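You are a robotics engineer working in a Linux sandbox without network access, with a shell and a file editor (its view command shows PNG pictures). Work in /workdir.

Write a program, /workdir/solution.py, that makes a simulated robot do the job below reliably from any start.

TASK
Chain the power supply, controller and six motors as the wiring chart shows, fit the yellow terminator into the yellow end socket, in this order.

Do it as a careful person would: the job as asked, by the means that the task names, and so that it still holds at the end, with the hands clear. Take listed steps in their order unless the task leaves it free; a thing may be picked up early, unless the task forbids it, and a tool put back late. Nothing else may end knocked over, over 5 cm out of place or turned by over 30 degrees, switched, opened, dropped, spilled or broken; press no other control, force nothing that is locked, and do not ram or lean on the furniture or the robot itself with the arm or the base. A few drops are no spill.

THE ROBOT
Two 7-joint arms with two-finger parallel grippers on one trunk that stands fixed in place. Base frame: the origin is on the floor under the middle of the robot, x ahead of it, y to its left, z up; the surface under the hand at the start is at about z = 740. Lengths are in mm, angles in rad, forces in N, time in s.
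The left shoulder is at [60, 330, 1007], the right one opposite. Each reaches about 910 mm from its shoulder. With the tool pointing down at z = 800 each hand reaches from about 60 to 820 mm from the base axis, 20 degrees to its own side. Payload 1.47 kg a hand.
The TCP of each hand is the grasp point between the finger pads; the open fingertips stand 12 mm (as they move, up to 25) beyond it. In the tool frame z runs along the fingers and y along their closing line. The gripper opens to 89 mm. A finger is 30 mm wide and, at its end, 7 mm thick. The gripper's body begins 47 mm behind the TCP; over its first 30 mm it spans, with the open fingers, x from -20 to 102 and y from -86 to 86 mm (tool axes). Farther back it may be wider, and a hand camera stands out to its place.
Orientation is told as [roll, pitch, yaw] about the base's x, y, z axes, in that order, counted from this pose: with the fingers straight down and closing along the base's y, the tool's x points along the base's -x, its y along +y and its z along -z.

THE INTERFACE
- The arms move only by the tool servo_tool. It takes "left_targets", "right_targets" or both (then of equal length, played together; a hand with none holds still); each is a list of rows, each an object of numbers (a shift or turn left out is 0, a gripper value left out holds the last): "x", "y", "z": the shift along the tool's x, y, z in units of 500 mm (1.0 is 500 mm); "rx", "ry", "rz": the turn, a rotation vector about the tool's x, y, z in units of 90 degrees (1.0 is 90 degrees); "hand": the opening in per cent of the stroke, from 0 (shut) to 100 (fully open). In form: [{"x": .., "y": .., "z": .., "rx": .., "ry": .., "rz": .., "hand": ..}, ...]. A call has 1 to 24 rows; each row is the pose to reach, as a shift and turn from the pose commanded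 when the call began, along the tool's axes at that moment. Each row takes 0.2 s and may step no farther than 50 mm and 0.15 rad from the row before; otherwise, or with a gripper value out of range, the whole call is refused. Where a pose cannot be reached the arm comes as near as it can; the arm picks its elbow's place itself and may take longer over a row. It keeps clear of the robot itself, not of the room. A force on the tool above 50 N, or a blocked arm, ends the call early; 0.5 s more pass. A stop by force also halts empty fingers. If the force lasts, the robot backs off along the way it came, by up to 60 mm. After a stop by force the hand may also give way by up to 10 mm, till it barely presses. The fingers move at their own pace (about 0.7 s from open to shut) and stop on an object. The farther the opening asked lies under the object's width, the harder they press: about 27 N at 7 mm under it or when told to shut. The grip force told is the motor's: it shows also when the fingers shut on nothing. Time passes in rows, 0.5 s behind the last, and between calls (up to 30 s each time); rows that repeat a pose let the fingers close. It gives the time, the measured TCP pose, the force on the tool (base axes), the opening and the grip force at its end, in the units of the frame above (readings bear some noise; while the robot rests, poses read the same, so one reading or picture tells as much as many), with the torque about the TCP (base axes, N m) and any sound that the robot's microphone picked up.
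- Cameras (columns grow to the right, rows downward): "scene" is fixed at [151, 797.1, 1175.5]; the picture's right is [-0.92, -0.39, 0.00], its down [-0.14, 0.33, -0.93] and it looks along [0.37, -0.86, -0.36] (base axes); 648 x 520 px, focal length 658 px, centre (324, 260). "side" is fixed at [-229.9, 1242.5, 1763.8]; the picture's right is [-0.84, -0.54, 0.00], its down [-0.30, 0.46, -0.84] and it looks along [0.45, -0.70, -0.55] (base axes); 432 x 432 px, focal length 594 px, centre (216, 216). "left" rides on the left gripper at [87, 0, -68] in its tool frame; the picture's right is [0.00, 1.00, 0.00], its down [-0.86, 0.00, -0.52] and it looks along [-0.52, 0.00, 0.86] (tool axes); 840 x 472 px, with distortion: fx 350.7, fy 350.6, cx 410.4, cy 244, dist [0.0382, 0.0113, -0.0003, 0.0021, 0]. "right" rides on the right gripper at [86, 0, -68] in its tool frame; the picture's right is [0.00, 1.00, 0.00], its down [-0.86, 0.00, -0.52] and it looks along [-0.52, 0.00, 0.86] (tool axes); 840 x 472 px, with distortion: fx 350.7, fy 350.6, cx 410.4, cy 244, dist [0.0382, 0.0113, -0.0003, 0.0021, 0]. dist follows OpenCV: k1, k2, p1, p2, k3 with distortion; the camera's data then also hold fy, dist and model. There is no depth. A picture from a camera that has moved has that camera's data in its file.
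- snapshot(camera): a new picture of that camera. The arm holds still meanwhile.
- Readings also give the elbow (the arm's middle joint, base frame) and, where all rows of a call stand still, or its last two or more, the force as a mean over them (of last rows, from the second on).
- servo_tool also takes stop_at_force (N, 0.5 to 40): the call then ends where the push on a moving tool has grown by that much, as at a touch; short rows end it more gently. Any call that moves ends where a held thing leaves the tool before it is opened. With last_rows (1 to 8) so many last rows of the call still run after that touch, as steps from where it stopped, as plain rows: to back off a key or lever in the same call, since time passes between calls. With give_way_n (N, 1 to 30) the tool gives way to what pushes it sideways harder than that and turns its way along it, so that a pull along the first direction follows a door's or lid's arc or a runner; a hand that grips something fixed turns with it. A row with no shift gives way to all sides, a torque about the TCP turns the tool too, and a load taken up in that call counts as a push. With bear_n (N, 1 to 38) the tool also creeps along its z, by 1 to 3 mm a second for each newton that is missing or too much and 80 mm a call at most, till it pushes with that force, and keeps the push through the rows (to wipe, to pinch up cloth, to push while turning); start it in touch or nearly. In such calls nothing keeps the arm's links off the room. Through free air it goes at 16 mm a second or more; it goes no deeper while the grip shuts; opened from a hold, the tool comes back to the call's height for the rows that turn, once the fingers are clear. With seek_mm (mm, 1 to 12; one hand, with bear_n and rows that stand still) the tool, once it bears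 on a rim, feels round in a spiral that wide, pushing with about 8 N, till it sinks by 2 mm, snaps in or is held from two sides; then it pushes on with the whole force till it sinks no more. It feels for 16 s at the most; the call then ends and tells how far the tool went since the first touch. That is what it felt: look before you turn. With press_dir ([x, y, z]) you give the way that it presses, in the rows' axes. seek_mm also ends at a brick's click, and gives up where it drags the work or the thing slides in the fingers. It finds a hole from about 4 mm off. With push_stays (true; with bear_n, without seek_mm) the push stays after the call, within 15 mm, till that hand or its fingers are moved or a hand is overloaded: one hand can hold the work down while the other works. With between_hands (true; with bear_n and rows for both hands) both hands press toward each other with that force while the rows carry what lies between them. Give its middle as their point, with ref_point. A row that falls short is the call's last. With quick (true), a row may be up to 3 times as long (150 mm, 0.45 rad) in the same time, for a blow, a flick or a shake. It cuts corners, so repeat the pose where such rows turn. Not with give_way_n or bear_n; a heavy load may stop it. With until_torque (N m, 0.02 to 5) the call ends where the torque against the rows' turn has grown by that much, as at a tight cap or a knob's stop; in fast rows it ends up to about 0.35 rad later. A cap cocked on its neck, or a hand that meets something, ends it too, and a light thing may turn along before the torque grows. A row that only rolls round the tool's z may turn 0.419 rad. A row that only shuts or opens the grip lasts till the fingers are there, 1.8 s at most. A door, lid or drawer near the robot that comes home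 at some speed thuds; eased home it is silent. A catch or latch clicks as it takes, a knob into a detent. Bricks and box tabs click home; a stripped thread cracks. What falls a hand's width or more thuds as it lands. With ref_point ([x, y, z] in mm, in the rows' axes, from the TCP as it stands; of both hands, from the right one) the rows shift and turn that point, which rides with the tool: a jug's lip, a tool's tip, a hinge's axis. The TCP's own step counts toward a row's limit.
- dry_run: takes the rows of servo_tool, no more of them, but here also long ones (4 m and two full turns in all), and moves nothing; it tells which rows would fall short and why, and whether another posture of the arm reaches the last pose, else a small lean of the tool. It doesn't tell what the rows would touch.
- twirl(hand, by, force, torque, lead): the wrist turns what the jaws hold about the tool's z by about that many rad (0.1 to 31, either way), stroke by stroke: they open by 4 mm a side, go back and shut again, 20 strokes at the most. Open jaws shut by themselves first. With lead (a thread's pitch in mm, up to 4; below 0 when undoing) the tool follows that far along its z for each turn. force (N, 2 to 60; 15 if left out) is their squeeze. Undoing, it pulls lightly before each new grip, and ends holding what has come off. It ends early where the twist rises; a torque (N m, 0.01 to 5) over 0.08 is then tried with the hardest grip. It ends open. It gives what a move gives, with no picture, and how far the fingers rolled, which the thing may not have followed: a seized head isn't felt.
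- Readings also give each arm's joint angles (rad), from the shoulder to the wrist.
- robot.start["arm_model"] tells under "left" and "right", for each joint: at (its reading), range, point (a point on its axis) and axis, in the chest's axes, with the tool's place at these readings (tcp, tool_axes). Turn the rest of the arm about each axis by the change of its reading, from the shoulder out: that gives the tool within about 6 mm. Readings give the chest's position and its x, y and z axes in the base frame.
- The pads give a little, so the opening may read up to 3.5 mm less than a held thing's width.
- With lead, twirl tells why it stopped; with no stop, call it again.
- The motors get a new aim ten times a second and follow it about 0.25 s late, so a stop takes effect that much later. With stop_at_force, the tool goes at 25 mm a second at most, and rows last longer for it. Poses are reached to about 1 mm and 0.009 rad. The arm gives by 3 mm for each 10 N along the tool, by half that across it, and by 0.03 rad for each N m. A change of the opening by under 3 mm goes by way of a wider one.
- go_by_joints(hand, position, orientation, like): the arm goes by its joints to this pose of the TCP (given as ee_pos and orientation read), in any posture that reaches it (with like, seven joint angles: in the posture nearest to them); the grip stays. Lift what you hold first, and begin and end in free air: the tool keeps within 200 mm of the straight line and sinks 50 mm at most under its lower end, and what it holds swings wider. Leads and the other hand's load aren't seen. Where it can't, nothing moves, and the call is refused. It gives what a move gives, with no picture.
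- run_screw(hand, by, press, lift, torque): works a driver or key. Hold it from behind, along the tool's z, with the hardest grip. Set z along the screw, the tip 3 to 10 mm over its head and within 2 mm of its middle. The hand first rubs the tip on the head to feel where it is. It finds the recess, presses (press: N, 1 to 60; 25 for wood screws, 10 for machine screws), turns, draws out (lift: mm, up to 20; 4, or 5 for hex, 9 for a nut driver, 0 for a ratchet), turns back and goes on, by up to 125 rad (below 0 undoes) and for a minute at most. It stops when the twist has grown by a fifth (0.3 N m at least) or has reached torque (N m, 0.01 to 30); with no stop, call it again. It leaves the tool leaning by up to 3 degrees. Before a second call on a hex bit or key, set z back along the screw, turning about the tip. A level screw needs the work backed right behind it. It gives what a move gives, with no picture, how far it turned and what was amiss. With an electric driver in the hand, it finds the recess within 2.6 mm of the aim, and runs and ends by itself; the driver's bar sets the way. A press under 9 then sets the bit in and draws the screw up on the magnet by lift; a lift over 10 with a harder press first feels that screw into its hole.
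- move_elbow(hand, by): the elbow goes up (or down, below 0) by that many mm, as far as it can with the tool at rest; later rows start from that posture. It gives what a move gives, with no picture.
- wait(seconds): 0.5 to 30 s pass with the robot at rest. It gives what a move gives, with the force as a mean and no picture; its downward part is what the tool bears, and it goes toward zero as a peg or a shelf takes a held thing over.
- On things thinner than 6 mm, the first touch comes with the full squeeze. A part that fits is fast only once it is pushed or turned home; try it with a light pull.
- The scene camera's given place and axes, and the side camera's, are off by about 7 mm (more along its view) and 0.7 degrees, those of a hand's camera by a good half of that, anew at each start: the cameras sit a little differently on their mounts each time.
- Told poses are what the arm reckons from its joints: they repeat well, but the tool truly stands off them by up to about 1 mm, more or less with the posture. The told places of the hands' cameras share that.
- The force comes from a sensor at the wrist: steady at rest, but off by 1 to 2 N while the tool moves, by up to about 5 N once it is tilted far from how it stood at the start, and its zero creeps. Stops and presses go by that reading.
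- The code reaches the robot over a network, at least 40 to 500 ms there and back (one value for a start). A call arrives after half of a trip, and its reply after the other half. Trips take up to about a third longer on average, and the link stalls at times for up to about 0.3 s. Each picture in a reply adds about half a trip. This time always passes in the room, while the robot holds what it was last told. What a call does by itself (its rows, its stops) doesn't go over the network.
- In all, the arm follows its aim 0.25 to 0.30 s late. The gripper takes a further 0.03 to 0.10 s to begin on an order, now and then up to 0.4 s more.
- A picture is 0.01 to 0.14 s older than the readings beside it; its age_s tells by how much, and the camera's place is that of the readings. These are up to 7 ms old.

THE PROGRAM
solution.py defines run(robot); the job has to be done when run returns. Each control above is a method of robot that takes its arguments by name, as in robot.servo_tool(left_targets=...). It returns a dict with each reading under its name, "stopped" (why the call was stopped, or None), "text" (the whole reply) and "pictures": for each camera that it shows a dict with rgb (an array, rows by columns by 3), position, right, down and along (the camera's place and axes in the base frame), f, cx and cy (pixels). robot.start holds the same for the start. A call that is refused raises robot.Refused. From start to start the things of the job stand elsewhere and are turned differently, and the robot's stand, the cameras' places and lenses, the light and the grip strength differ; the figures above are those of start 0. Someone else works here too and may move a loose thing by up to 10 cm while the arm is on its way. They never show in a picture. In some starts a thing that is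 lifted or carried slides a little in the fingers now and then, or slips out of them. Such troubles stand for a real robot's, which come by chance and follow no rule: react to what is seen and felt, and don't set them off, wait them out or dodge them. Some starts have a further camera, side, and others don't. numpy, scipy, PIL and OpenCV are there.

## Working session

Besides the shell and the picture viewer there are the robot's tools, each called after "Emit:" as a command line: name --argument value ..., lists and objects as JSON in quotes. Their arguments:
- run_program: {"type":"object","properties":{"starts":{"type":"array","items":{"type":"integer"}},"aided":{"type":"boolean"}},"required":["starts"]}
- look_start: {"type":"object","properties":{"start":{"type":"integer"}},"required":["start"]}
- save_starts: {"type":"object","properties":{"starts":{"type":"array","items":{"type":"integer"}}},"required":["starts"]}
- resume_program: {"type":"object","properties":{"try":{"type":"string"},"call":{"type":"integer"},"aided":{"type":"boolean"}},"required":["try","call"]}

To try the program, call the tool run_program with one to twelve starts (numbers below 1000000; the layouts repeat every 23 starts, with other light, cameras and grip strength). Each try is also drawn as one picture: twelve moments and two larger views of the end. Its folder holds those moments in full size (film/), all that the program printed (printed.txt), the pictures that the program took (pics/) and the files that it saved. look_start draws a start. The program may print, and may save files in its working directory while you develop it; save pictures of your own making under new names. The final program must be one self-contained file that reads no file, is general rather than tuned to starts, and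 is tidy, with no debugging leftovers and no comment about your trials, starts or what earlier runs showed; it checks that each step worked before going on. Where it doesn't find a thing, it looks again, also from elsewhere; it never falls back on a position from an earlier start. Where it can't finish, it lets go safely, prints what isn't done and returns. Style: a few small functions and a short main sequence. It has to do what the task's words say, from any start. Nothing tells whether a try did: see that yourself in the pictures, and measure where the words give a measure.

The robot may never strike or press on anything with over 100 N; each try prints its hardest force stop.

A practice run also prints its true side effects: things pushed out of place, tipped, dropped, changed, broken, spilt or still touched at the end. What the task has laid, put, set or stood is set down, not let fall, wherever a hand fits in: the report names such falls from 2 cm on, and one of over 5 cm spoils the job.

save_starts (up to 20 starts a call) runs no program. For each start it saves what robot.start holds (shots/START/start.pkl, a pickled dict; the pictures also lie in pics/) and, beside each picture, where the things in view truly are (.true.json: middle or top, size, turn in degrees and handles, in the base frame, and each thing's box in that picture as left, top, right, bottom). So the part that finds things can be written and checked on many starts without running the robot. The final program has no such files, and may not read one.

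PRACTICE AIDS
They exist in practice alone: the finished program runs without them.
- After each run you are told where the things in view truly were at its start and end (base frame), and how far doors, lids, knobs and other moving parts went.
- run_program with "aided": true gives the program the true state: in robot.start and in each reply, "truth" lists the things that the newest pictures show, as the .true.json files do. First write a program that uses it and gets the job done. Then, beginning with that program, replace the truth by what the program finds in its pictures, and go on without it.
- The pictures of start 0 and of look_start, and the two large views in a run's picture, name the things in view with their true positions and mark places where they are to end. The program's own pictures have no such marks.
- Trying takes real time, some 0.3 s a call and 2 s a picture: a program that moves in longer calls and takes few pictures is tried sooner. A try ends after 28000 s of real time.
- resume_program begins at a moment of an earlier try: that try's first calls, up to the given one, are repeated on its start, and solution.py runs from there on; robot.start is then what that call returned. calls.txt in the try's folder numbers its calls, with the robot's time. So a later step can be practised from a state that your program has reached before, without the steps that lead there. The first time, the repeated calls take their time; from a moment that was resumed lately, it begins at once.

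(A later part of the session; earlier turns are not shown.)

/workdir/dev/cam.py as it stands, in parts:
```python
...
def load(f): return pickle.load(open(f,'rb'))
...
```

```bash
cd /workdir; cat src/b_see.py
```

```text
# ---------------------------------------------------------------- seeing

class View:
    """A picture, undistorted and white-balanced on its darkest parts, and its camera's place."""

    def __init__(self, picture, mount):
        self.focal = np.array([picture["f"], picture["fy"]])
        self.centre = np.array([picture["cx"], picture["cy"]])
        lens = np.eye(3)
        lens[:2, :2], lens[:2, 2] = np.diag(self.focal), self.centre
        brightness = picture["rgb"].sum(-1)
        grey = picture["rgb"][brightness <= np.percentile(brightness, 6)].mean(0) + 6
        self.rgb = np.float32(cv2.undistort(picture["rgb"], lens, np.array(picture["dist"], float)) * grey[1] / grey)
        self.told = pose(picture["position"], np.column_stack([picture[k] for k in ("right", "down", "along")]))
        self.pose = self.told @ mount

    def pixels(self, points):
        local = carry(np.linalg.inv(self.pose), points)
        return local[..., :2] / np.maximum(local[..., 2:], 1.0) * self.focal + self.centre

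    def rays(self, pixels):
        flat = (np.asarray(pixels, float) - self.centre) / self.focal
        rays = np.concatenate([flat, np.ones_like(flat[..., :1])], -1) @ self.pose[:3, :3].T
        return rays / np.linalg.norm(rays, axis=-1, keepdims=True)

    def on_level(self, pixels, height):
        rays = self.rays(pixels)
        return self.pose[:3, 3] + rays * (height - self.pose[2, 3]) / rays[..., 2:]

    def sample(self, image, points):
        """The image's values at a grid of points."""
        return cv2.remap(image, self.pixels(points).astype(np.float32), None, cv2.INTER_LINEAR)

    def tint(self, colour):
        """How surely each pixel has that colour, from 0 to 1."""
        red, green, blue = np.moveaxis(self.rgb + 6, -1, 0)
        high, low, edge = {
            "red": (red, np.maximum(green, blue), 0.18),
            "yellow": (np.minimum(red, green), blue, 0.25),
            "blue": (blue, (red + 2 * green) / 3, 0.13),
        }[colour]
        return np.clip(((high - low) / (high + low) - edge) / edge + 0.5, 0, 1)


def grid(xs, ys):
    x, y = np.meshgrid(xs, ys, indexing="ij")
    return np.stack([x, y, 0 * x], -1)


def spot_board(view):
    """The board's rough pose from its two red marks and its yellow one, or None."""
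    marks = {}
    for colour in ("red", "yellow"):
        _, _, stats, middles = cv2.connectedComponentsWithStats((view.tint(colour) > 0.5).astype(np.uint8))
        marks[colour] = view.on_level(middles[1:][stats[1:, cv2.CC_STAT_AREA] > 25], MODULE_TOP)
    best, least = None, 20.0
    for supply in marks["red"]:
        for end in marks["yellow"]:
            across = supply - end
            axes = turn(Z, np.degrees(np.arctan2(-across[0], across[1])))
            board = pose((supply + end - axes @ (*SOCKETS["6 OUT"], 0)) / 2, axes)
            misfit = sum(np.linalg.norm(marks[colour] - carry(board, (*SOCKETS[name], 0)), axis=1).min()
                         for name, colour in MARKED.items())
            if misfit < least:
                best, least = board, misfit
    return best


def spot_sockets(view, board, within):
    """Board points of the plain sockets whose bright rims show, and their pixels."""
    cell, middles = 0.25, np.array([(*at, 0) for name, at in SOCKETS.items() if name not in MARKED], float)
    span = np.arange(-10, 10.1, cell)
    x, y, _ = np.moveaxis(np.abs(grid(span, span)), -1, 0)
    off_rim = np.maximum(x - 6.0, y - 3.5)
    rim, used = np.exp(-(off_rim / 0.8) ** 2).astype(np.float32), ((off_rim > -1.3) & (off_rim < 2.5)).astype(np.float32)
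    span = np.arange(-10 - within, 10.1 + within, cell)
    grey = view.rgb.mean(-1)
    scores = [np.nan_to_num(cv2.matchTemplate(view.sample(grey, carry(board, middle + grid(span, span))), rim,
                                              cv2.TM_CCOEFF_NORMED, mask=used), posinf=0, neginf=0) for middle in middles]
    shifts = grid(*2 * [np.arange(-within, within + 0.1, cell)])
    common = shifts.reshape(-1, 3)[np.sum(np.maximum(scores, 0) ** 3, 0).argmax()]
    near = np.linalg.norm(shifts - common, axis=-1) < 3.5
    found = [(middle, view.pixels(carry(board, middle + shifts[near][score[near].argmax()])))
             for middle, score in zip(middles, scores) if score[near].max() > 0.6]
    return np.reshape([f[0] for f in found], (-1, 3)), np.reshape([f[1] for f in found], (-1, 2))


def calibrate(views, board):
    """Fit the board's pose and both cameras' mounts to the sockets in views [(hand, view)]."""
    def apply(values):
        mounts = {LEFT: nudge(values[:6]), RIGHT: nudge(values[6:12])}
        for hand, view in views:
            view.pose = view.told @ mounts[hand]
        return board @ pose((*values[12:14], 0), turn(Z, values[14])), mounts

    def errors(values):
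        fitted, _ = apply(values)
        return np.concatenate([(view.pixels(carry(fitted, points)) - pixels).ravel()
                               for (_, view), (points, pixels) in zip(views, found)] + [values / spread])

    spread = np.array(2 * [5, 5, 5, 0.01, 0.01, 0.01] + [30, 30, 5])
    values = np.zeros(15)
    for within in (20, 5, 2):
        found = [spot_sockets(view, apply(values)[0], within) for _, view in views]
        values = least_squares(errors, values, x_scale=spread, loss="cauchy").x
    if sum(len(points) for points, _ in found) < 4 * len(views) or np.median(np.abs(errors(values))) > 1.5:
        raise Setback("the sockets could not be made out")
    return apply(values)


def miss(origin, rays, half):
    """How far rays pass outside a box about the origin (below 0: through it)."""
    gaps = []
    for i, j in ((0, 1), (1, 2), (2, 0)):
        a, b = rays[:, i], rays[:, j]
        gaps.append((np.abs(b * origin[i] - a * origin[j]) - np.abs(b) * half[i] - np.abs(a) * half[j])
                    / (np.hypot(a, b) + 1e-9))
    return np.max(gaps, 0)


class Outline:
    """The pixels round a plug in a view, to compare with the outline of a plug's pose."""

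    def __init__(self, view, colour, plug, margin):
        self.colour, self.eye = colour, view.pose[:3, 3]
        middle = middle_of(plug, colour)
        size = np.linalg.norm(middle - self.eye) / view.focal[0]
        step = max(1, int(margin / 6 / size))
        span = np.arange(-int((22 + margin) * 1.4 / size), (22 + margin) * 1.4 / size, step)
        pixels = np.rint(view.pixels(middle) + grid(span, span)[..., :2].reshape(-1, 2)).astype(int)
        pixels = pixels[((pixels >= 0) & (pixels < view.rgb.shape[1::-1])).all(1)]
        self.rays = view.rays(pixels)
        near = self.gaps(plug) < margin
        self.rays, self.tint = self.rays[near], view.tint(colour)[pixels[near, 1], pixels[near, 0]]
        self.size = size * step

    def gaps(self, plug):
        eye, rays, length = carry(np.linalg.inv(plug), self.eye), self.rays @ plug[:3, :3], LONG[self.colour]
        gaps = miss(eye + length / 2 * Z, rays, (THICK / 2, WIDE / 2, length / 2))
        if self.colour != "yellow":
            gaps = np.minimum(gaps, miss(eye + (length + 4) * Z, rays, (3, 3, 5)))
        return gaps

    def errors(self, plug, blur, swell=0.0):
        return self.size * (0.5 - 0.5 * np.tanh((self.gaps(plug) - swell) / blur) - self.tint)

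    def match(self, plug):
        """The lesser of two shares: how much of the outline is filled and how much of its border is empty."""
        gaps = self.gaps(plug)
        inside, border = gaps < -0.5, (gaps > 0.8) & (gaps < 3)
        return min(self.tint[inside].sum() / (inside.sum() + 1), 1 - self.tint[border].sum() / (border.sum() + 1))


Fit = namedtuple("Fit", "plug match misfit")


def fit_plug(views, colour, guess, spread):
    """The pose near `guess` (spread: mm and rad in its own axes) that fits the views; a second may be a little off."""
    def placed(values):
        plug = guess @ middle @ nudge(values[:6] * spread) @ np.linalg.inv(middle)
        return plug, shifted(plug, values[7:] / 2)

    def errors(values):
        return np.concatenate([outline.errors(plug, blur, values[6] / 5)
                               for outline, plug in zip(outlines, placed(values))] + [values])

    middle, values = pose((0, 0, -LONG[colour] / 2)), np.zeros(10)
    for margin, blur in ((7, 1.5), (3, 0.6)):
        outlines = [Outline(view, colour, plug, margin) for view, plug in zip(views, placed(values))]
        result = least_squares(errors, values, max_nfev=15)
        values = result.x
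    return Fit(placed(values)[0], min(map(Outline.match, outlines, placed(values))), result.cost)


def middle_of(plug, colour):
    return carry(plug, (0, 0, -LONG[colour] / 2))


def tongue_shows(view, plug):
    """How much brighter the place of a lying plug's tongue is than the table on either side of it."""
    patch = lambda y: carry(plug, grid(np.arange(3.0, 6.1), y + np.arange(-3.0, 3.1))[..., ::-1] + 2.5 * X)
    left, tongue, right = (view.sample(view.rgb[..., 2], patch(y)).mean() for y in (-11, 0, 11))
    return tongue / max(left, right, 1)


def lying_plugs(view, colour, about, within, level=TABLE):
    """The plugs of that colour that lie on a level near a point."""
    span = np.arange(-within, within + 1.0)
    points = grid(span, span) + (*about[:2], level + THICK / 2)
    depth = cv2.distanceTransform((view.sample(view.tint(colour), points) > 0.5).astype(np.uint8), cv2.DIST_L2, 5)
    depth = cv2.GaussianBlur(depth, (0, 0), 2)
    plugs = []
    for middle in points[(depth > 4.5) & (depth < 14) & (depth == cv2.dilate(depth, np.ones((15, 15))))]:
        guesses = [pose(middle, turn(Z, angle) @ turn(Y, -90)) @ pose(LONG[colour] / 2 * Z) for angle in range(0, 360, 15)]
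        outline = Outline(view, colour, guesses[0], 16)
        guess = min(guesses, key=lambda plug: np.sum(outline.errors(plug, 2.0) ** 2))
        plug, match, _ = fit_plug([view], colour, guess, (0.5, 5, 5, 0.3, 0.03, 0.03))
        if colour == "yellow":
            plug = max(plug, plug @ pose(-LONG[colour] * Z, turn(X, 180)), key=lambda end: tongue_shows(view, end))
        if match > 0.7:
            plugs.append(plug)
    return plugs


def hanging_plug(views, colour, expected, within=70):
    """The plug that hangs near the expected pose in all the views, however it is twisted."""
    span = np.arange(-within, within + 1.0, 2)
    shifts = np.concatenate([grid(span, span) + height * Z for height in span[span > -46]])
    points = middle_of(expected, colour) + shifts
    depths = []
    for view in views:
        depth = cv2.distanceTransform((view.tint(colour) > 0.5).astype(np.uint8), cv2.DIST_L2, 5)
        size = np.linalg.norm(points - view.pose[:3, 3], axis=-1) / view.focal[0]
        depths.append(np.minimum(view.sample(depth, points) * size, 7))
    score = np.min(depths, 0) + np.mean(depths, 0) - np.linalg.norm(shifts, axis=-1) / 25
    guess = shifted(expected, shifts.reshape(-1, 3)[score.argmax()])
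    fits = [fit_plug(views, colour, guess @ pose((0, 0, 0), turn(Z, twist)), (5, 5, 5, 0.25, 0.25, 0.15))
            for twist in range(-60, 91, 30)]
    return min(fits, key=lambda fit: fit.misfit)
```

```bash
cd /workdir; cat src/mk.sh; ls src dev runs | head -120; nproc; free -g
```

```text
#!/bin/bash
cd /workdir/src; cat a_geom.py b_see.py c_rig.py "$@" > ../solution.py; python3 -c "import ast;ast.parse(open('/workdir/solution.py').read())"
dev:
base.py
cam.py
e1.py
e2.py
e3.py
e4.py
e5.py
e6.py
kin.py
mont.py
t_hang.py
t_ov.py

runs:
003_start0
004_start0
005_start0
006_start0
007_start0
008_start1
008_start10
008_start2
008_start3
008_start4
008_start5
008_start6
008_start7
008_start8
008_start9
009_start0
009_start12
009_start15
009_start17
009_start19
010_start0
011_start0
011_start15
011_start17
011_start19
012_start0
013_start0
014_start0
015_start0
015_start12
015_start15
015_start17
015_start19
015_start5

src:
a_geom.py
b_see.py
c_rig.py
d_job.py
d_job_v1.py
dbg.py
e7.py
e8.py
e9.py
mk.sh
2
               total        used        free      shared  buff/cache   available
Mem:               3           0           3           0           0           3
Swap:              0           0           0
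```

```bash
cd /workdir; tail -n 120 runs/015_start15/log.txt | cut -c1-210
```

```text
close moved [ 1.5  1.3 -0.1] yellow at [ 389.1 -379.6  745.9] yaw 0 tilt 91 match 97
  #622 t1205 servo r (390,-380,788) w28.0 F0 q -0.5 -0.1 0.4 2.7 0.1 0.5 1.4  
  #623 t1206 servo r (389,-380,771) w28.0 F0 q -0.6 -0.0 0.4 2.7 0.0 0.4 1.4  
  #624 t1207 servo r (389,-380,771) w16.1 F1 q -0.6 -0.0 0.4 2.7 0.0 0.4 1.4  
  #625 t1209 servo r (389,-380,811) w16.1 F0 q -0.5 -0.2 0.4 2.7 0.1 0.6 1.3  
  #626 t1210 servo r (388,-379,795) w16.1 F0 q -0.5 -0.1 0.4 2.7 0.1 0.5 1.4  
  #627 t1212 servo r (388,-380,771) w16.1 F1 q -0.6 -0.0 0.4 2.7 -0.0 0.4 1.4  
  #628 t1213 servo r (388,-380,771) w39.9 F1 q -0.6 -0.0 0.4 2.7 -0.0 0.4 1.4  
  #629 t1214 servo r (388,-379,832) w39.9 F1 q -0.5 -0.2 0.4 2.7 0.1 0.7 1.3  
  #630 t1216 servo r (388,-360,835) w50.0 F0 q -0.5 -0.3 0.5 2.7 0.2 0.7 1.3  
   pic 105r
close moved [ 0.4 -0.2  0. ] yellow at [ 388.4 -379.6  745.9] yaw 1 tilt 91 match 97
  #632 t1220 servo r (388,-338,836) w30.1 F1 q -0.4 0.5 1.0 2.4 -1.1 1.7 2.9  
  #633 t1221 move_ r (388,-337,835) w30.1 F1 q -0.2 0.4 0.7 2.4 -1.0 1.6 2.8  ['1']
  #634 t1223 servo r (393,-338,801) w30.1 F6 q -0.2 0.4 0.7 2.4 -1.1 1.5 2.9 stopped in row 4 (right hand): the force on the tool passed its limit  
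  #635 t1224 move_ r (393,-338,802) w30.1 F7 q -0.0 0.4 0.5 2.4 -1.0 1.4 2.8  ['1']
SETBACK a move was cut short: stopped in row 4 (right hand): the force on the tool passed its limit at 61 N (the readings are from after the stop); the commanded pose is now the measured one
>> withdraw #635
  #636 t1225 servo r (393,-338,802) w30.1 F7 q -0.0 0.4 0.5 2.4 -1.0 1.4 2.8  
  #637 t1227 servo r (392,-290,826) w30.1 F1 q 0.1 0.4 0.6 2.3 -0.9 1.5 2.8  
  #638 t1228 servo r (392,-290,879) w30.1 F0 q 0.1 0.2 0.6 2.3 -0.8 1.6 2.7  
  #639 t1232 servo r (393,-420,1001) w30.1 F0 q -0.1 -0.5 -0.1 2.4 -0.1 1.2 1.4  
  #640 t1234 go_by r (400,-400,1080) w30.1 F1 q -0.1 -0.5 -0.1 2.1 -0.0 1.4 -0.2  
  #641 t1235 servo l (400,400,1080) w88.9 F1 q -0.1 -0.4 -0.1 2.1 -0.0 1.4 -0.2  
>> terminate 6 OUT #641
>> take_terminator #641
>> pick_up yellow #641
  #642 t1237 servo l (400,400,1080) w88.9 F0 q -0.1 -0.4 -0.1 2.1 -0.1 1.4 -0.2 r (349,-443,1075) w88.9 F1 q -0.1 -0.8 -0.2 2.4 -0.1 1.2 -0.3  
  #643 t1238 move_ r (349,-442,1075) w88.9 F0 q -0.4 -0.8 -0.1 2.4 0.1 1.2 -0.4  ['1']
   pic 106r
   awk 6.2 [ -49.9 -412.2  -39. ]
  #645 t1242 servo l (400,400,1080) w88.9 F1 q -0.1 -0.4 -0.1 2.1 -0.1 1.4 -0.2 r (268,-120,1074) w88.9 F1 q -0.1 -1.1 0.6 2.4 0.5 1.5 0.3  
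  #646 t1244 move_ r (268,-121,1074) w88.9 F0 q 0.9 -0.8 0.0 2.4 -0.2 1.3 1.0  ['1']
   pic 107r
  #648 t1248 servo l (400,400,1079) w88.9 F1 q -0.1 -0.4 -0.1 2.1 -0.0 1.4 -0.2 r (498,-442,1075) w88.9 F1 q 0.8 -0.5 -0.9 2.1 -0.4 1.2 0.1  
  #649 t1249 move_ r (498,-442,1075) w88.9 F0 q 0.2 -0.3 -0.4 2.1 -0.1 1.1 -0.2  ['1']
   pic 108r
   awk 6.1 [ -51.4 -412.5  -39.1]
  #651 t1252 servo l (400,400,1080) w88.9 F1 q -0.1 -0.5 -0.1 2.1 -0.1 1.4 -0.2 r (378,-589,1076) w88.9 F0 q 0.0 -0.5 -0.7 2.2 -0.2 1.2 -0.5  
  #652 t1254 move_ r (379,-588,1076) w88.9 F1 q -0.6 -0.4 -0.2 2.2 0.1 1.2 -0.8  ['1']
   pic 109r
  #654 t1258 servo l (400,400,1080) w88.9 F0 q -0.1 -0.5 -0.1 2.1 -0.1 1.4 -0.2 r (477,-121,1073) w88.9 F0 q -0.4 -0.3 0.8 2.0 0.2 1.1 0.3  
  #655 t1260 move_ r (477,-121,1073) w88.9 F1 q -0.2 -0.3 0.6 2.0 0.1 1.1 0.4  ['1']
   pic 110r
  #657 t1264 servo l (400,399,1080) w88.9 F1 q -0.1 -0.5 -0.1 2.1 -0.1 1.4 -0.2 r (387,-382,971) w88.9 F0 q -0.6 -0.5 0.4 2.5 0.2 1.2 1.2  
  #658 t1267 servo r (386,-360,835) w50.0 F0 q -0.6 -0.3 0.5 2.7 0.2 0.7 1.3  
   pic 111r
close moved [ 1.9  1.5 -0.1] yellow at [ 388.5 -379.5  745.9] yaw 0 tilt 91 match 97
  #660 t1268 servo r (389,-380,789) w28.0 F0 q -0.6 -0.1 0.5 2.7 0.1 0.5 1.4  
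  #661 t1270 servo r (388,-380,770) w28.0 F1 q -0.6 -0.0 0.5 2.7 0.0 0.4 1.4  
  #662 t1271 servo r (388,-380,771) w16.1 F0 q -0.6 -0.0 0.5 2.7 0.0 0.4 1.4  
  #663 t1273 servo r (388,-380,811) w16.1 F0 q -0.6 -0.2 0.5 2.7 0.1 0.6 1.3  
  #664 t1274 servo r (389,-380,796) w16.1 F1 q -0.6 -0.1 0.5 2.7 0.1 0.5 1.4  
  #665 t1276 servo r (387,-380,771) w16.1 F1 q -0.6 -0.0 0.5 2.8 0.0 0.4 1.4  
  #666 t1277 servo r (387,-379,771) w39.9 F0 q -0.6 -0.0 0.5 2.8 0.0 0.4 1.4  
  #667 t1278 servo r (387,-379,831) w39.9 F1 q -0.6 -0.2 0.5 2.7 0.2 0.7 1.3  
  #668 t1280 servo r (388,-359,836) w50.0 F0 q -0.6 -0.3 0.5 2.7 0.2 0.7 1.3  
   pic 112r
close moved [-0.   0.2  0. ] yellow at [ 387.9 -379.3  745.9] yaw 0 tilt 91 match 98
  #670 t1284 servo r (388,-337,836) w30.1 F0 q -1.4 -0.6 2.0 2.5 -0.5 1.1 2.4  
  #671 t1285 move_ r (388,-338,836) w30.1 F0 q -1.8 -0.4 2.4 2.4 -0.7 1.2 2.6  ['1']
  #672 t1286 servo r (390,-338,799) w30.1 F5 q -1.9 -0.4 2.4 2.5 -0.7 1.1 2.6 stopped in row 4 (right hand): the force on the tool passed its limit  
  #673 t1288 move_ r (390,-340,800) w30.1 F5 q -2.0 -0.4 2.5 2.4 -0.8 1.1 2.6  ['1']
SETBACK a move was cut short: stopped in row 4 (right hand): the force on the tool passed its limit at 70 N (the readings are from after the stop); the commanded pose is now the measured one
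>> withdraw #673
  #674 t1289 servo r (390,-340,800) w30.1 F5 q -2.0 -0.4 2.5 2.4 -0.8 1.1 2.6  
  #675 t1290 servo r (390,-291,826) w30.1 F1 q -1.9 -0.4 2.5 2.3 -0.6 1.3 2.6  
  #676 t1292 servo r (390,-292,877) w30.1 F0 q -1.8 -0.2 2.5 2.3 -0.7 1.4 2.5  
  #677 t1296 servo r (390,-421,1000) w30.1 F1 q -2.2 0.9 2.2 2.3 -0.7 1.5 1.9  
  #678 t1297 move_ r (390,-421,1000) w30.1 F0 q -2.8 0.5 2.6 2.4 -0.3 1.3 1.6  ['1']
  #679 t1301 go_by r (400,-400,1080) w30.1 F1 q -0.1 -0.4 -0.1 2.1 -0.0 1.4 -0.2  
  #680 t1302 servo l (400,400,1080) w88.9 F0 q -0.1 -0.5 -0.1 2.1 -0.1 1.4 -0.2  
>> terminate 6 OUT #680
>> take_terminator #680
>> pick_up yellow #680
  #681 t1304 servo l (400,400,1080) w88.9 F1 q -0.1 -0.5 -0.1 2.1 -0.1 1.4 -0.2 r (348,-442,1074) w88.9 F1 q -0.1 -0.8 -0.2 2.5 -0.1 1.2 -0.3  
  #682 t1305 move_ r (348,-443,1075) w88.9 F1 q -0.4 -0.8 -0.1 2.5 0.1 1.2 -0.4  ['1']
   pic 113r
   awk 8.2 [ -50.7 -411.7  -39. ]
  #684 t1309 servo l (400,400,1080) w88.9 F1 q -0.1 -0.5 -0.1 2.1 -0.1 1.4 -0.2 r (268,-120,1074) w88.9 F1 q -0.1 -1.1 0.6 2.4 0.5 1.5 0.3  
  #685 t1311 move_ r (268,-121,1073) w88.9 F1 q 0.9 -0.8 0.0 2.4 -0.2 1.3 0.9  ['1']
   pic 114r
  #687 t1315 servo l (400,400,1080) w88.9 F1 q -0.1 -0.4 -0.1 2.1 -0.0 1.4 -0.2 r (497,-443,1076) w88.9 F1 q 0.8 -0.5 -0.9 2.1 -0.4 1.2 0.1  
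  #688 t1316 move_ r (497,-442,1076) w88.9 F0 q 0.2 -0.3 -0.4 2.1 -0.1 1.1 -0.2  ['1']
   pic 115r
   awk 8.1 [ -52.1 -412.3  -39.1]
  #690 t1319 servo l (400,400,1080) w88.9 F0 q -0.1 -0.5 -0.1 2.1 -0.1 1.4 -0.2 r (378,-589,1075) w88.9 F0 q 0.1 -0.5 -0.7 2.2 -0.2 1.2 -0.5  
  #691 t1321 move_ r (378,-588,1075) w88.9 F0 q -0.6 -0.4 -0.2 2.2 0.1 1.2 -0.8  ['1']
   pic 116r
  #693 t1325 servo l (400,400,1080) w88.9 F1 q -0.1 -0.5 -0.1 2.1 -0.1 1.4 -0.2 r (477,-121,1076) w88.9 F1 q -0.4 -0.3 0.8 2.0 0.2 1.1 0.3  
  #694 t1326 move_ r (477,-121,1076) w88.9 F0 q -0.2 -0.3 0.6 2.0 0.1 1.1 0.4  ['1']
   pic 117r
  #696 t1332 servo l (399,400,1080) w88.9 F1 q -0.1 -0.4 -0.1 2.1 -0.1 1.4 -0.1 r (387,-381,971) w88.9 F0 q -0.6 -0.5 0.4 2.5 0.2 1.2 1.2  
  #697 t1334 servo r (385,-360,834) w49.7 F1 q -0.6 -0.3 0.5 2.7 0.2 0.7 1.3  
   pic 118r
close moved [ 2.2  1.5 -0.1] yellow at [ 388.  -379.3  745.9] yaw 0 tilt 91 match 98
  #699 t1336 servo r (388,-380,789) w27.6 F1 q -0.6 -0.1 0.5 2.7 0.1 0.5 1.4  
  #700 t1337 servo r (388,-379,770) w27.6 F1 q -0.6 -0.0 0.5 2.7 0.0 0.4 1.4  
  #701 t1338 servo r (388,-379,770) w16.1 F1 q -0.6 -0.0 0.5 2.7 0.0 0.4 1.4  
  #702 t1340 servo r (388,-380,810) w16.1 F0 q -0.6 -0.2 0.5 2.7 0.2 0.6 1.3  
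  #703 t1341 servo r (388,-378,795) w16.1 F1 q -0.6 -0.1 0.5 2.7 0.1 0.5 1.4  
  #704 t1343 servo r (388,-379,771) w16.1 F0 q -0.6 -0.0 0.5 2.7 0.0 0.4 1.4  
  #705 t1344 servo r (388,-379,771) w39.9 F0 q -0.6 -0.0 0.5 2.7 0.0 0.4 1.4  
  #706 t1346 servo r (388,-379,832) w39.9 F0 q -0.6 -0.2 0.5 2.7 0.2 0.7 1.3  
  #707 t1347 servo r (388,-359,834) w50.0 F0 q -0.6 -0.3 0.5 2.7 0.2 0.7 1.3  
   pic 119r
close moved [0.9 0.2 0. ] yellow at [ 388.8 -379.3  745.9] yaw 0 tilt 91 match 98
  #709 t1351 servo r (389,-337,837) w30.1 F0 q -1.5 -0.6 2.0 2.5 -0.5 1.1 2.4  
  #710 t1352 move_ r (388,-337,837) w30.1 F1 q -1.8 -0.4 2.3 2.4 -0.7 1.2 2.6  ['1']
  #711 t1354 servo r (390,-339,797) w30.1 F4 q -1.9 -0.4 2.4 2.4 -0.7 1.1 2.5 stopped in row 4 (right hand): the force on the tool passed its limit  
  #712 t1355 move_ r (391,-340,799) w30.1 F5 q -2.1 -0.4 2.6 2.4 -0.7 1.1 2.6  ['1']
SETBACK a move was cut short: stopped in row 4 (right hand): the force on the tool passed its limit at 68 N (the readings are from after the stop); the commanded pose is now the measured one
>> withdraw #712
  #713 t1356 servo r (391,-340,799) w30.1 F5 q -2.1 -0.4 2.6 2.4 -0.7 1.1 2.6  
  #714 t1358 servo r (392,-292,825) w30.1 F1 q -1.9 -0.4 2.5 2.3 -0.6 1.3 2.6  
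  #715 t1359 servo r (392,-293,876) w30.1 F0 q -1.9 -0.2 2.5 2.3 -0.7 1.4 2.5  
  #716 t1363 servo r (392,-422,1000) w30.1 F1 q -2.2 0.9 2.2 2.3 -0.7 1.5 1.9  
  #717 t1364 move_ r (392,-422,1000) w30.1 F1 q -2.8 0.5 2.6 2.4 -0.2 1.2 1.5  ['1']
  #718 t1368 go_by r (400,-400,1080) w30.1 F0 q -0.1 -0.4 -0.1 2.1 -0.0 1.4 -0.2  
  #719 t1369 servo l (399,400,1080) w88.9 F1 q -0.1 -0.4 -0.1 2.1 -0.1 1.4 -0.1  
```

View /workdir/runs/015_start15/film.png

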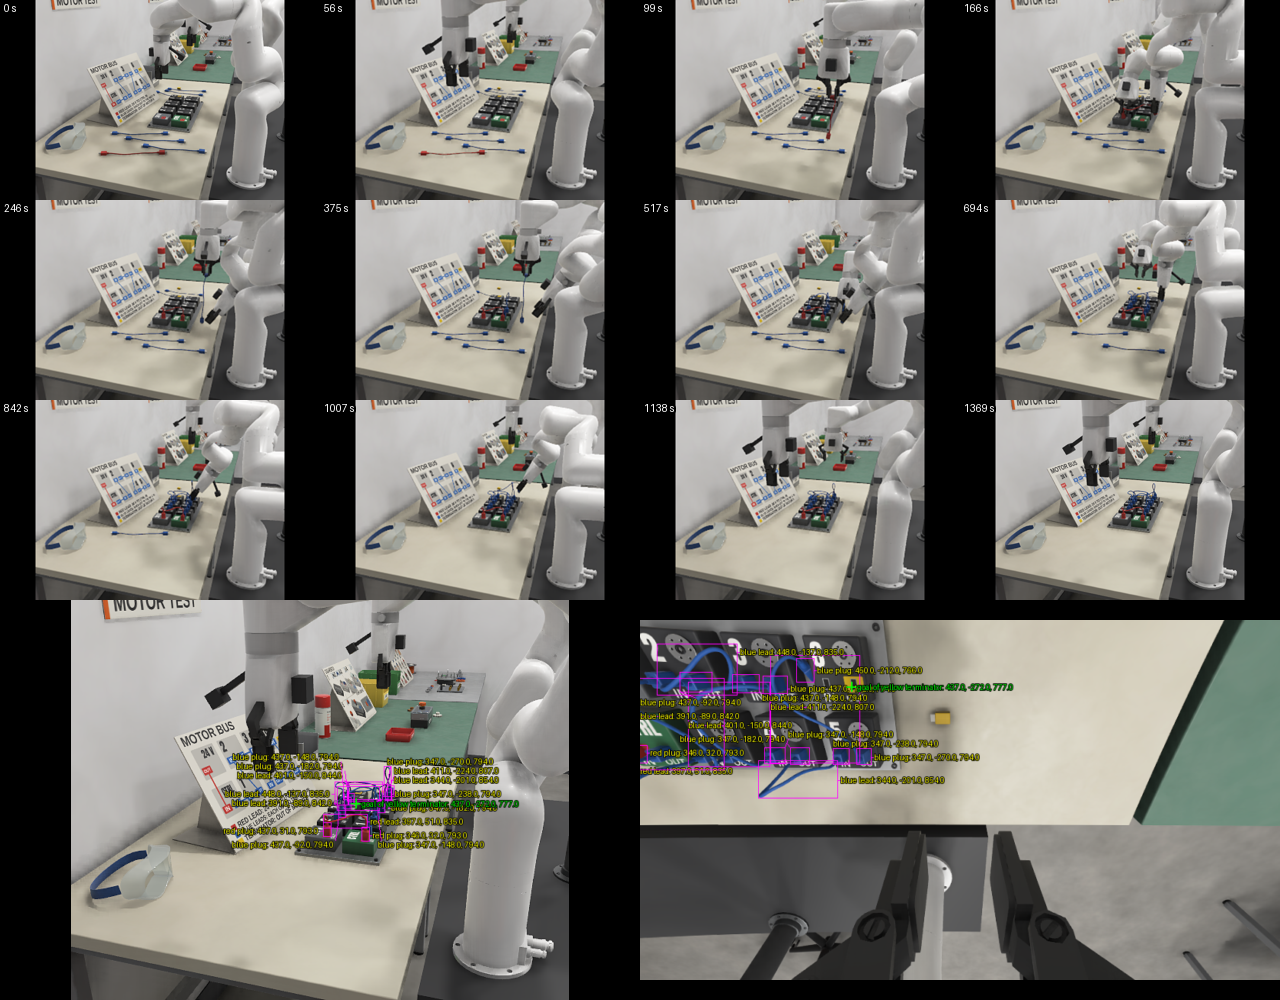

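```bash
cd /workdir/runs; for d in 009* 010* 011* 015*; do echo "== $d: $(grep -c '^>> connect' $d/log.txt) connects, last t $(grep -o ' t[0-9]* ' $d/log.txt | tail -1)"; grep -n -B2 'slipped\|left the' $d/log.txt | cut -c1-170 | head -12; done; echo; grep -h '^held' 015_start5/log.txt | cut -c1-110 | awk 'NR<60'
```

```text
== 009_start0: 0 connects, last t  t165 
== 009_start12: 0 connects, last t  t56 
== 009_start15: 0 connects, last t  t189 
== 009_start17: 0 connects, last t  t69 
== 009_start19: 0 connects, last t  t187 
== 010_start0: 0 connects, last t  t251 
== 011_start0: 6 connects, last t  t199 
83-  #64 t132 servo r [490.   7. 882.] w26.0 F[1. 0. 0.] q[ 0.8  0.3 -0.4  2.1  1.2  0.8  1.2]  
84-  #65 t137 servo r [ 400. -400. 1080.] w26.0 F[ 0.  0. -0.] q[ 0.6 -0.6 -0.6  2.1 -0.3  1.5  0.1]  
85:  #66 t139 servo l [351.  78. 851.] w0.0 F[0. 0. 1.] q[-0.3 -0.6  1.4  2.8  0.4  0.2 -2.4] stopped in row 8 (left hand): the held thing left the tool; the commanded po
86:SETBACK the plug slipped out of the left hand
== 011_start15: 6 connects, last t  t214 
== 011_start17: 7 connects, last t  t382 
== 011_start19: 6 connects, last t  t228 
84-  #64 t156 servo r [488. 156. 881.] w26.1 F[-0. -0. -0.] q[0.6 0.5 0.2 1.9 1.  0.5 1.4]  
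85-  #65 t161 servo r [ 399. -400. 1082.] w26.1 F[-0. -0. -0.] q[ 0.2 -0.5 -0.3  2.1 -0.1  1.5 -0.1]  
86:  #66 t164 servo l [348. 231. 851.] w0.0 F[0. 1. 0.] q[-0.  -0.6  0.2  3.  -1.8  0.  -1.1] stopped in row 10 (left hand): the held thing left the tool; the commanded p
87:SETBACK the plug slipped out of the left hand
== 015_start0: 6 connects, last t  t274 
79-  #63 t128 servo l (267,-16,964) w12.0 F0 q 1.1 -0.2 0.0 2.3 -0.1 1.0 -2.0 r (408,-19,977) w16.0 F1 q 0.3 -0.2 0.2 2.4 0.9 0.8 1.5  
80-  #64 t129 servo l (348,24,945) w12.0 F1 q 1.0 -0.2 -0.1 2.3 -0.1 0.9 -2.2 r (488,18,957) w2.5 F1 q 0.3 0.1 0.2 2.1 0.8 0.8 1.5  
81:SETBACK the plug slipped out of the right hand
== 015_start12: 7 connects, last t  t1359 
== 015_start15: 7 connects, last t  t1369 
== 015_start17: 6 connects, last t  t498 
== 015_start19: 8 connects, last t  t1494 
571-  #431 t948 servo l (307,115,907) w15.9 F1 q 0.6 -0.6 -0.0 2.8 0.5 0.7 -1.3 r (307,-31,818) w15.3 F1 q 0.8 -0.1 0.1 2.7 1.4 0.4 1.1  
572-  #432 t950 servo l (307,115,791) w15.9 F0 q 0.9 -0.2 -0.2 2.9 1.0 0.3 -1.8 r (307,-30,818) w2.4 F1 q 0.8 -0.1 0.1 2.7 1.4 0.4 1.1  
573:SETBACK the plug slipped out of the right hand
== 015_start5: 7 connects, last t  t1381 

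held right off [-0.1  0.5  0.1] rot [0.1 2.1 0.1] red at [453.8  24.1 795. ] yaw -3 tilt 1 match 97
held left off [-0.1  0.2  0.6] rot [ 1.1 -0.1 -0. ] red at [454.9  25.4 796.9] yaw 7 tilt 4 match 95
held right off [-0.3  0.5  0.4] rot [0.1 5.1 0.1] red at [635.8 117.8 830.9] yaw 0 tilt 2 match 97
held left off [-0.1  0.8  0.3] rot [ 1.9 -0.1 -0.1] red at [527.  131.1 831.1] yaw -0 tilt 1 match 96
held left off [-0.3  0.1  0.4] rot [-0.4  0.3 -0.1] blue at [455.8  31.1 797.1] yaw -5 tilt 2 match 96
held right off [-0.5  0.4 -0.3] rot [ 0.4 -2.2  0.1] blue at [457.7  22.  792.9] yaw -5 tilt 7 match 95
held right off [-0.6  0.4  0.1] rot [ 0.6 -3.1  0.1] blue at [546.5  26.6 829.8] yaw 0 tilt 1 match 97
held left off [0.  0.4 0.2] rot [-0.8  0.2  0. ] blue at [526.   97.5 829.7] yaw -0 tilt 0 match 97
held left off [-0.3 -1.   0.8] rot [-0.8 -0.1 -0.1] blue at [455.  37. 797.] yaw -6 tilt 1 match 94
held right off [0.  0.4 0.7] rot [ 0.4 -1.3  0.2] blue at [461.8  30.3 792.7] yaw 7 tilt 9 match 90
held right off [-0.2  0.7  0.9] rot [ 0.5 -1.6  0.2] blue at [635.5  27.  829.9] yaw 0 tilt 0 match 95
held left off [-0.1 -1.4  0.4] rot [-1.5 -0.2 -0.1] blue at [525.6   8.1 830.1] yaw -0 tilt 0 match 97
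held left off [-0.3 -0.6  0.5] rot [-0.7  0.5 -0. ] blue at [453.7  28.4 796.5] yaw -6 tilt 2 match 87
held right off [-0.4  0.4 -0.6] rot [ 0.1 -1.4  0.1] blue at [458.8  22.  793.7] yaw -4 tilt 5 match 96
held right off [-0.7  0.9  0.4] rot [ 0.3 -1.8  0.3] blue at [635.6  -7.5 829. ] yaw -0 tilt 0 match 93
held left off [ 0.1 -0.1  0.9] rot [-0.9  0.3  0.1] blue at [616.8 -48.5 830.1] yaw -0 tilt 0 match 97
held right off [-0.2  0.5  0.3] rot [ 0.2 -1.4  0.1] blue at [454.4  11.3 796.7] yaw -2 tilt 2 match 97
held left off [-0.  -2.3 -2.6] rot [-1.7  0.1  0. ] blue at [452.2  29.6 797.8] yaw 6 tilt 3 match 82
held left off [-0.  -0.7 -1.1] rot [-1.2 -0.2 -0.1] blue at [454.4   9.3 789.5] yaw -5 tilt 12 match 86
held right off [-0.1  0.5  0.7] rot [ 0.1 -2.   0.2] blue at [636.3 -97.7 830.2] yaw -0 tilt 0 match 92
held left off [-0.  -1.6 -1.2] rot [-1.5 -0.1 -0.1] blue at [525.  -48.9 830.3] yaw -0 tilt 1 match 94
held right off [-0.6  0.5 -0.3] rot [ 0.2 -1.6  0.1] blue at [454.8  19.7 794.2] yaw -3 tilt 4 match 96
held left off [-0.3 -1.3 -0.1] rot [-0.4 -0.3 -0.2] blue at [453.6  26.4 796.7] yaw 1 tilt 3 match 92
held right off [-0.2  0.7 -0.4] rot [ 0.4 -2.6  0.2] blue at [ 546.4 -153.8  829.9] yaw 0 tilt 1 match 94
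held left off [-0.2 -1.8  0.4] rot [-0.8 -0.5 -0.2] blue at [526.2 -82.6 829.5] yaw -0 tilt 0 match 96
held right off [-0.1  0.6 -0.3] rot [ 0.2 -2.2  0.2] blue at [454.3  24.6 795.7] yaw -1 tilt 1 match 97
held left off [-0.3 -0.9  0. ] rot [-0.9  0.6  0. ] blue at [452.7  25.1 799.1] yaw -3 tilt 7 match 86
held right off [-0.3  0.4 -0. ] rot [ 0.2 -2.9  0.1] blue at [ 635.9 -153.6  829.3] yaw 0 tilt 1 match 95
held left off [-0.1 -0.5  0.2] rot [-1.   0.6  0.1] blue at [ 526.8 -172.   830.1] yaw 0 tilt 0 match 97
```

```bash
cd /workdir/runs; grep -v '^  #\|pic ' 015_start17/log.txt | cut -c1-190 | sed -n '1,75p'; echo ......; grep -v '^  #\|pic ' 015_start0/log.txt | cut -c1-190 | sed -n '1,60p'
```

```text
>> survey #0
board [686.7  81.9 785. ] -0.21 [  2.4  -0.8 -10.5] [ 0.8  3.9 -5.1]
>> connect 24V OUT #28
>> pick_up red #28
   awk 0.0 [-103.8  276.8  -39. ]
   awk 2.2 [ 96.8 174.6 -39. ]
close moved [-0.8 -1.4  0. ] red at [583.1 357.7 746. ] yaw 63 tilt 90 match 97
>> hang_lead left #36
>> take_hanging right red #39
hang off [-2.9 -2.5 -1.2] red at [503.4  22.  794.8] yaw -4 tilt 3 match 94
held right off [-0.7  0.1  0.1] rot [-0.   3.1  0.1] red at [503.3  22.9 795.1] yaw -4 tilt 1 match 97
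>> put_down left #47
>> hang_lead right #53
>> take_hanging left red #55
hang off [-2.7  0.1  0.8] red at [504.   26.1 796.7] yaw 5 tilt 5 match 94
held left off [0.5 2.  0.8] rot [1.7 0.  0.2] red at [505.6  26.8 796. ] yaw 5 tilt 6 match 96
>> bring_to_sockets 24V OUT #65
>> plug_in right red 24V OUT #69
held right off [-0.7  0.3  0.6] rot [0.  6.3 0.1] red at [686.5  66.9 830.6] yaw -0 tilt 3 match 97
SEEK right [-0.1  0.3 -1.7] 4s heard: snap
>> plug_in left red CTRL IN #78
held left off [0.6 2.1 1.2] rot [1.5 0.  0.2] red at [576.8  82.7 830.8] yaw 0 tilt 0 match 94
SEEK left [-0.9  0.9 -2.4] 4s heard: snap
>> connect 1 IN #87
>> pick_up blue #87
   awk 0.0 [-203.6 -350.4  -39.1]
   awk 0.0 [-175.7 -434.5  -39. ]
   awk 1.1 [ -77.1 -400.1  -39. ]
   awk 0.7 [  19.3 -391.8  -39. ]
   awk 0.7 [  46.5 -468.6  -39. ]
close moved [-1.1 -3.9 -0. ] blue at [ 481.  -270.7  745.9] yaw 79 tilt 90 match 84
>> hang_lead right #95
>> take_hanging left blue #98
hang off [2.5 8.5 8. ] blue at [509.   33.7 803. ] yaw 84 tilt 1 match 95
hang off [-2.9  3.4 -0.6] blue at [503.4  28.  794.4] yaw -4 tilt 2 match 95
held left off [ 0.1 -0.1 -0.2] rot [-0.8  0.2  0.1] blue at [503.2  28.1 794.3] yaw -4 tilt 3 match 97
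>> put_down right #117
>> hang_lead left #123
>> take_hanging right blue #125
hang off [-2.7 -3.6  0.1] blue at [500.4  24.3 794.1] yaw 29 tilt 26 match 89
hang off [-1.3 -2.8  1.2] blue at [504.6  28.3 794.1] yaw -3 tilt 38 match 85
SETBACK a move fell short
>> withdraw #139
>> connect 1 IN #144
>> hang_lead left #144
>> take_hanging right blue #146
hang off [-3.2 -0.4 -1.7] blue at [500.   27.3 792.3] yaw 29 tilt 25 match 90
hang off [-1.5 -1.4  0.1] blue at [504.2  28.1 793.9] yaw 3 tilt 28 match 84
SETBACK the right fingers shut to 0.0 mm, which is not a plug
>> withdraw #160
>> connect 1 IN #165
>> hang_lead left #165
>> take_hanging right blue #167
hang off [-3.2  3.2 -2. ] blue at [500.2  30.9 792.2] yaw 30 tilt 24 match 87
hang off [-1.2 -1.2  0.6] blue at [504.7  28.3 794.5] yaw 2 tilt 27 match 85
SETBACK the right fingers shut to 0.0 mm, which is not a plug
>> withdraw #181
>> connect 1 IN #186
>> hang_lead left #186
>> take_hanging right blue #188
hang off [-5.4 16.7  1.7] blue at [499.   44.6 796. ] yaw -72 tilt 21 match 71
hang off [ 2.2 -1.3  0.6] blue at [502.4  23.5 793.5] yaw 85 tilt 38 match 97
hang off [ 0.  -2.7  0.8] blue at [505.6  28.4 793.6] yaw -1 tilt 38 match 87
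SETBACK a move fell short
>> withdraw #208
SETBACK a move was cut short: stopped in row 4 (left hand): the force on the tool passed its limit at 50 N (the readings are from after the stop); the commanded pose is now the measured one
>> withdraw #210
>> connect 1 IN #215
>> hang_lead left #215
>> take_hanging right blue #217
hang off [-5.8 15.   1. ] blue at [498.6  43.1 795.3] yaw -71 tilt 22 match 72
hang off [ 1.2 -1.2  0.5] blue at [501.6  23.6 793.5] yaw 85 tilt 37 match 97
hang off [-0.1 -2.3  1.2] blue at [505.5  28.7 794.1] yaw -2 tilt 37 match 86
SETBACK a move fell short
>> withdraw #238
......
>> survey #0
board [487.4  82.4 785. ] -0.20 [ 3.9  5.5 -3.8] [-1.9  1.3  4.1]
>> connect 24V OUT #22
>> pick_up red #22
   awk 0.0 [-69.9 231.7 -39. ]
close moved [-0.8 -1.6  0.2] red at [417.5 313.1 746. ] yaw -85 tilt 90 match 96
>> hang_lead left #31
>> take_hanging right red #34
hang off [-2.1 -0.1 -1.1] red at [304.9  24.4 794.9] yaw -4 tilt 2 match 94
held right off [0.2 0.6 0.1] rot [0.2 3.5 0.2] red at [304.4  24.6 795.2] yaw -4 tilt 1 match 97
>> put_down left #43
>> hang_lead right #49
>> take_hanging left red #51
hang off [-1.5 -2.5 -1.8] red at [305.7  24.2 794. ] yaw -2 tilt 9 match 96
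held left off [0.2 1.1 1.2] rot [ 1.1 -0.2  0. ] red at [307.7  24.7 793.2] yaw -2 tilt 9 match 94
>> bring_to_sockets 24V OUT #61
SETBACK the plug slipped out of the right hand
>> withdraw #64
>> connect 24V OUT #66
>> hang_lead left #66
>> take_hanging right red #68
hang off [29.5 22.2 11.1] red at [344.5  51.  802.9] yaw -78 tilt 52 match 96
SETBACK a move fell short
>> withdraw #76
>> connect 24V OUT #78
>> hang_lead left #78
>> take_hanging right red #80
hang off [25.3 25.9  8.4] red at [340.1  54.9 800.3] yaw -75 tilt 51 match 95
SETBACK a move fell short
>> withdraw #88
>> connect 24V OUT #90
>> hang_lead left #90
>> take_hanging right red #92
hang off [25.  25.5  8.2] red at [339.9  54.4 800.1] yaw -76 tilt 51 match 95
SETBACK a move fell short
>> withdraw #100
>> connect 24V OUT #102
>> hang_lead left #102
>> take_hanging right red #104
hang off [24.9 26.2  8.2] red at [339.8  55.2 800. ] yaw -75 tilt 52 match 95
SETBACK a move fell short
>> withdraw #112
>> connect 24V OUT #114
>> hang_lead left #114
>> take_hanging right red #116
hang off [25.1 25.6  7.9] red at [340.   54.6 799.6] yaw -75 tilt 52 match 96
SETBACK a move fell short
>> withdraw #124
```

```bash
cd /workdir; python3 - <<'E'
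import json,glob,numpy as np
for n in range(23):
    f=glob.glob(f'shots/{n}/**/*scene*.true.json',recursive=True)
    if not f: print(n,'none'); continue
    allt={}
    for g in glob.glob(f'shots/{n}/**/*.true.json',recursive=True):
        t=json.load(open(g)); t=t if isinstance(t,list) else t.get('things',t)
        for x in t:
            if 'centre' in x: allt[(x['name'],tuple(x['centre']))]=x
    y=[x for k,x in allt.items() if k[0].startswith('yellow')]
    pl=[x for k,x in allt.items() if 'plug' in k[0]]
    print(n,[(x['centre'],x.get('yaw'),x.get('tilt')) for x in y], 'plug z', sorted(set(round(x['centre'][2]) for x in pl)), len(pl), 'edge', sum(x['centre'][2]>747 for x in pl))
E
grep -h "no longer" runs/01*/log.txt | head; grep -h '^held' runs/015_start19/log.txt | cut -c1-62 | awk '{print}' | head -40; grep -h "heard" runs/015_start15/log.txt | grep -v snap | cut -c1-250
```

```text
0 [] plug z [746] 10 edge 0
1 [] plug z [746] 10 edge 0
2 [] plug z [746] 10 edge 0
3 [] plug z [746] 10 edge 0
4 [] plug z [746, 747, 749] 10 edge 1
5 [] plug z [746] 10 edge 0
6 [] plug z [746] 10 edge 0
7 [] plug z [746] 10 edge 0
8 [] plug z [746] 10 edge 0
9 [] plug z [746] 10 edge 0
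10 [] plug z [746] 10 edge 0
11 [] plug z [746] 10 edge 0
12 [] plug z [746] 10 edge 0
13 [] plug z [746] 10 edge 0
14 [] plug z [746] 10 edge 0
15 [] plug z [746] 10 edge 0
16 [] plug z [746] 10 edge 0
17 [] plug z [746] 10 edge 0
18 [] plug z [746] 10 edge 0
19 [] plug z [746, 747] 10 edge 0
20 [] plug z [746] 10 edge 0
21 [] plug z [746] 10 edge 0
22 [] plug z [746] 10 edge 0
held right off [0.4 0.  0.4] rot [ 0.   3.1 -0. ] red at [307.
held left off [0.7 0.8 1.8] rot [ 3.3 -0.1  0.3] red at [307.3
held right off [ 0.7 -0.1  0.1] rot [-0.   5.7 -0.1] red at [4
held left off [0.4 1.4 1.6] rot [3.6 0.  0.2] red at [377.3 23
held left off [0.7 0.  1.3] rot [ 0.3 -0.1  0.3] blue at [309.
held right off [-0.2  0.2  0.5] rot [ 0.1 -2.   0. ] blue at [
held right off [0.  0.3 0.7] rot [ 0.1 -2.1 -0. ] blue at [396
held left off [1.  0.8 3.1] rot [ 0.1 -0.1  0.4] blue at [377.
held left off [ 0.7 -0.   1. ] rot [ 0.7 -0.1  0.3] blue at [3
held right off [0.2 0.1 1.1] rot [ 0.1 -2.  -0. ] blue at [309
held right off [-0.6  0.3  1.3] rot [-0.  -1.8  0. ] blue at [
held left off [ 0.8 -0.7  0.1] rot [-0.1  0.   0.3] blue at [3
held left off [0.7 0.6 0.8] rot [ 0.6 -0.3  0.3] blue at [307.
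held right off [-0.9  0.5  0.2] rot [ 0.  -2.5  0.1] blue at [
held right off [-0.4  0.3  0.5] rot [-0.1 -2.7 -0.1] blue at [
held left off [ 0.6 -0.3 -0.2] rot [-0.3 -0.5  0.2] blue at [4
held right off [ 0.2  0.2 -0.5] rot [ 0.1 -2.5  0. ] blue at [
held left off [ 0.8 -0.3  0. ] rot [ 0.2 -0.2  0.3] blue at [3
held right off [ 0.7  0.  -0.8] rot [ 0.1 -3.8 -0.1] blue at [
held left off [ 1.  -1.8 -1.3] rot [-1.  -0.1  0.4] blue at [3
held right off [-0.1  0.1  0.1] rot [ 0.2 -1.9 -0. ] blue at [
held left off [ 0.5 -0.6  0.7] rot [ 0.5 -0.5  0.1] blue at [3
held right off [ 0.8  0.1 -0.3] rot [ 0.5 -2.6 -0.2] blue at [
held left off [ 1.  -1.   0.4] rot [-0.5 -0.4  0.3] blue at [3
held right off [ 0.3  0.1 -0. ] rot [ 0.1 -2.4 -0. ] blue at [
held right off [0.5 0.1 1. ] rot [ 0.3 -2.7 -0.1] blue at [304
held left off [0.8 0.2 0.8] rot [ 0.5 -0.5  0.2] blue at [307.
held right off [1.1 0.1 0.8] rot [ 0.4 -3.7 -0.2] blue at [486
held left off [0.8 0.5 1.4] rot [ 0.6 -0.5  0.2] blue at [377.
  #537 t1058 servo r (399,-288,817) w30.1 F2 q 0.2 0.4 0.5 2.3 -0.9 1.5 2.8  ['heard: pop']
```

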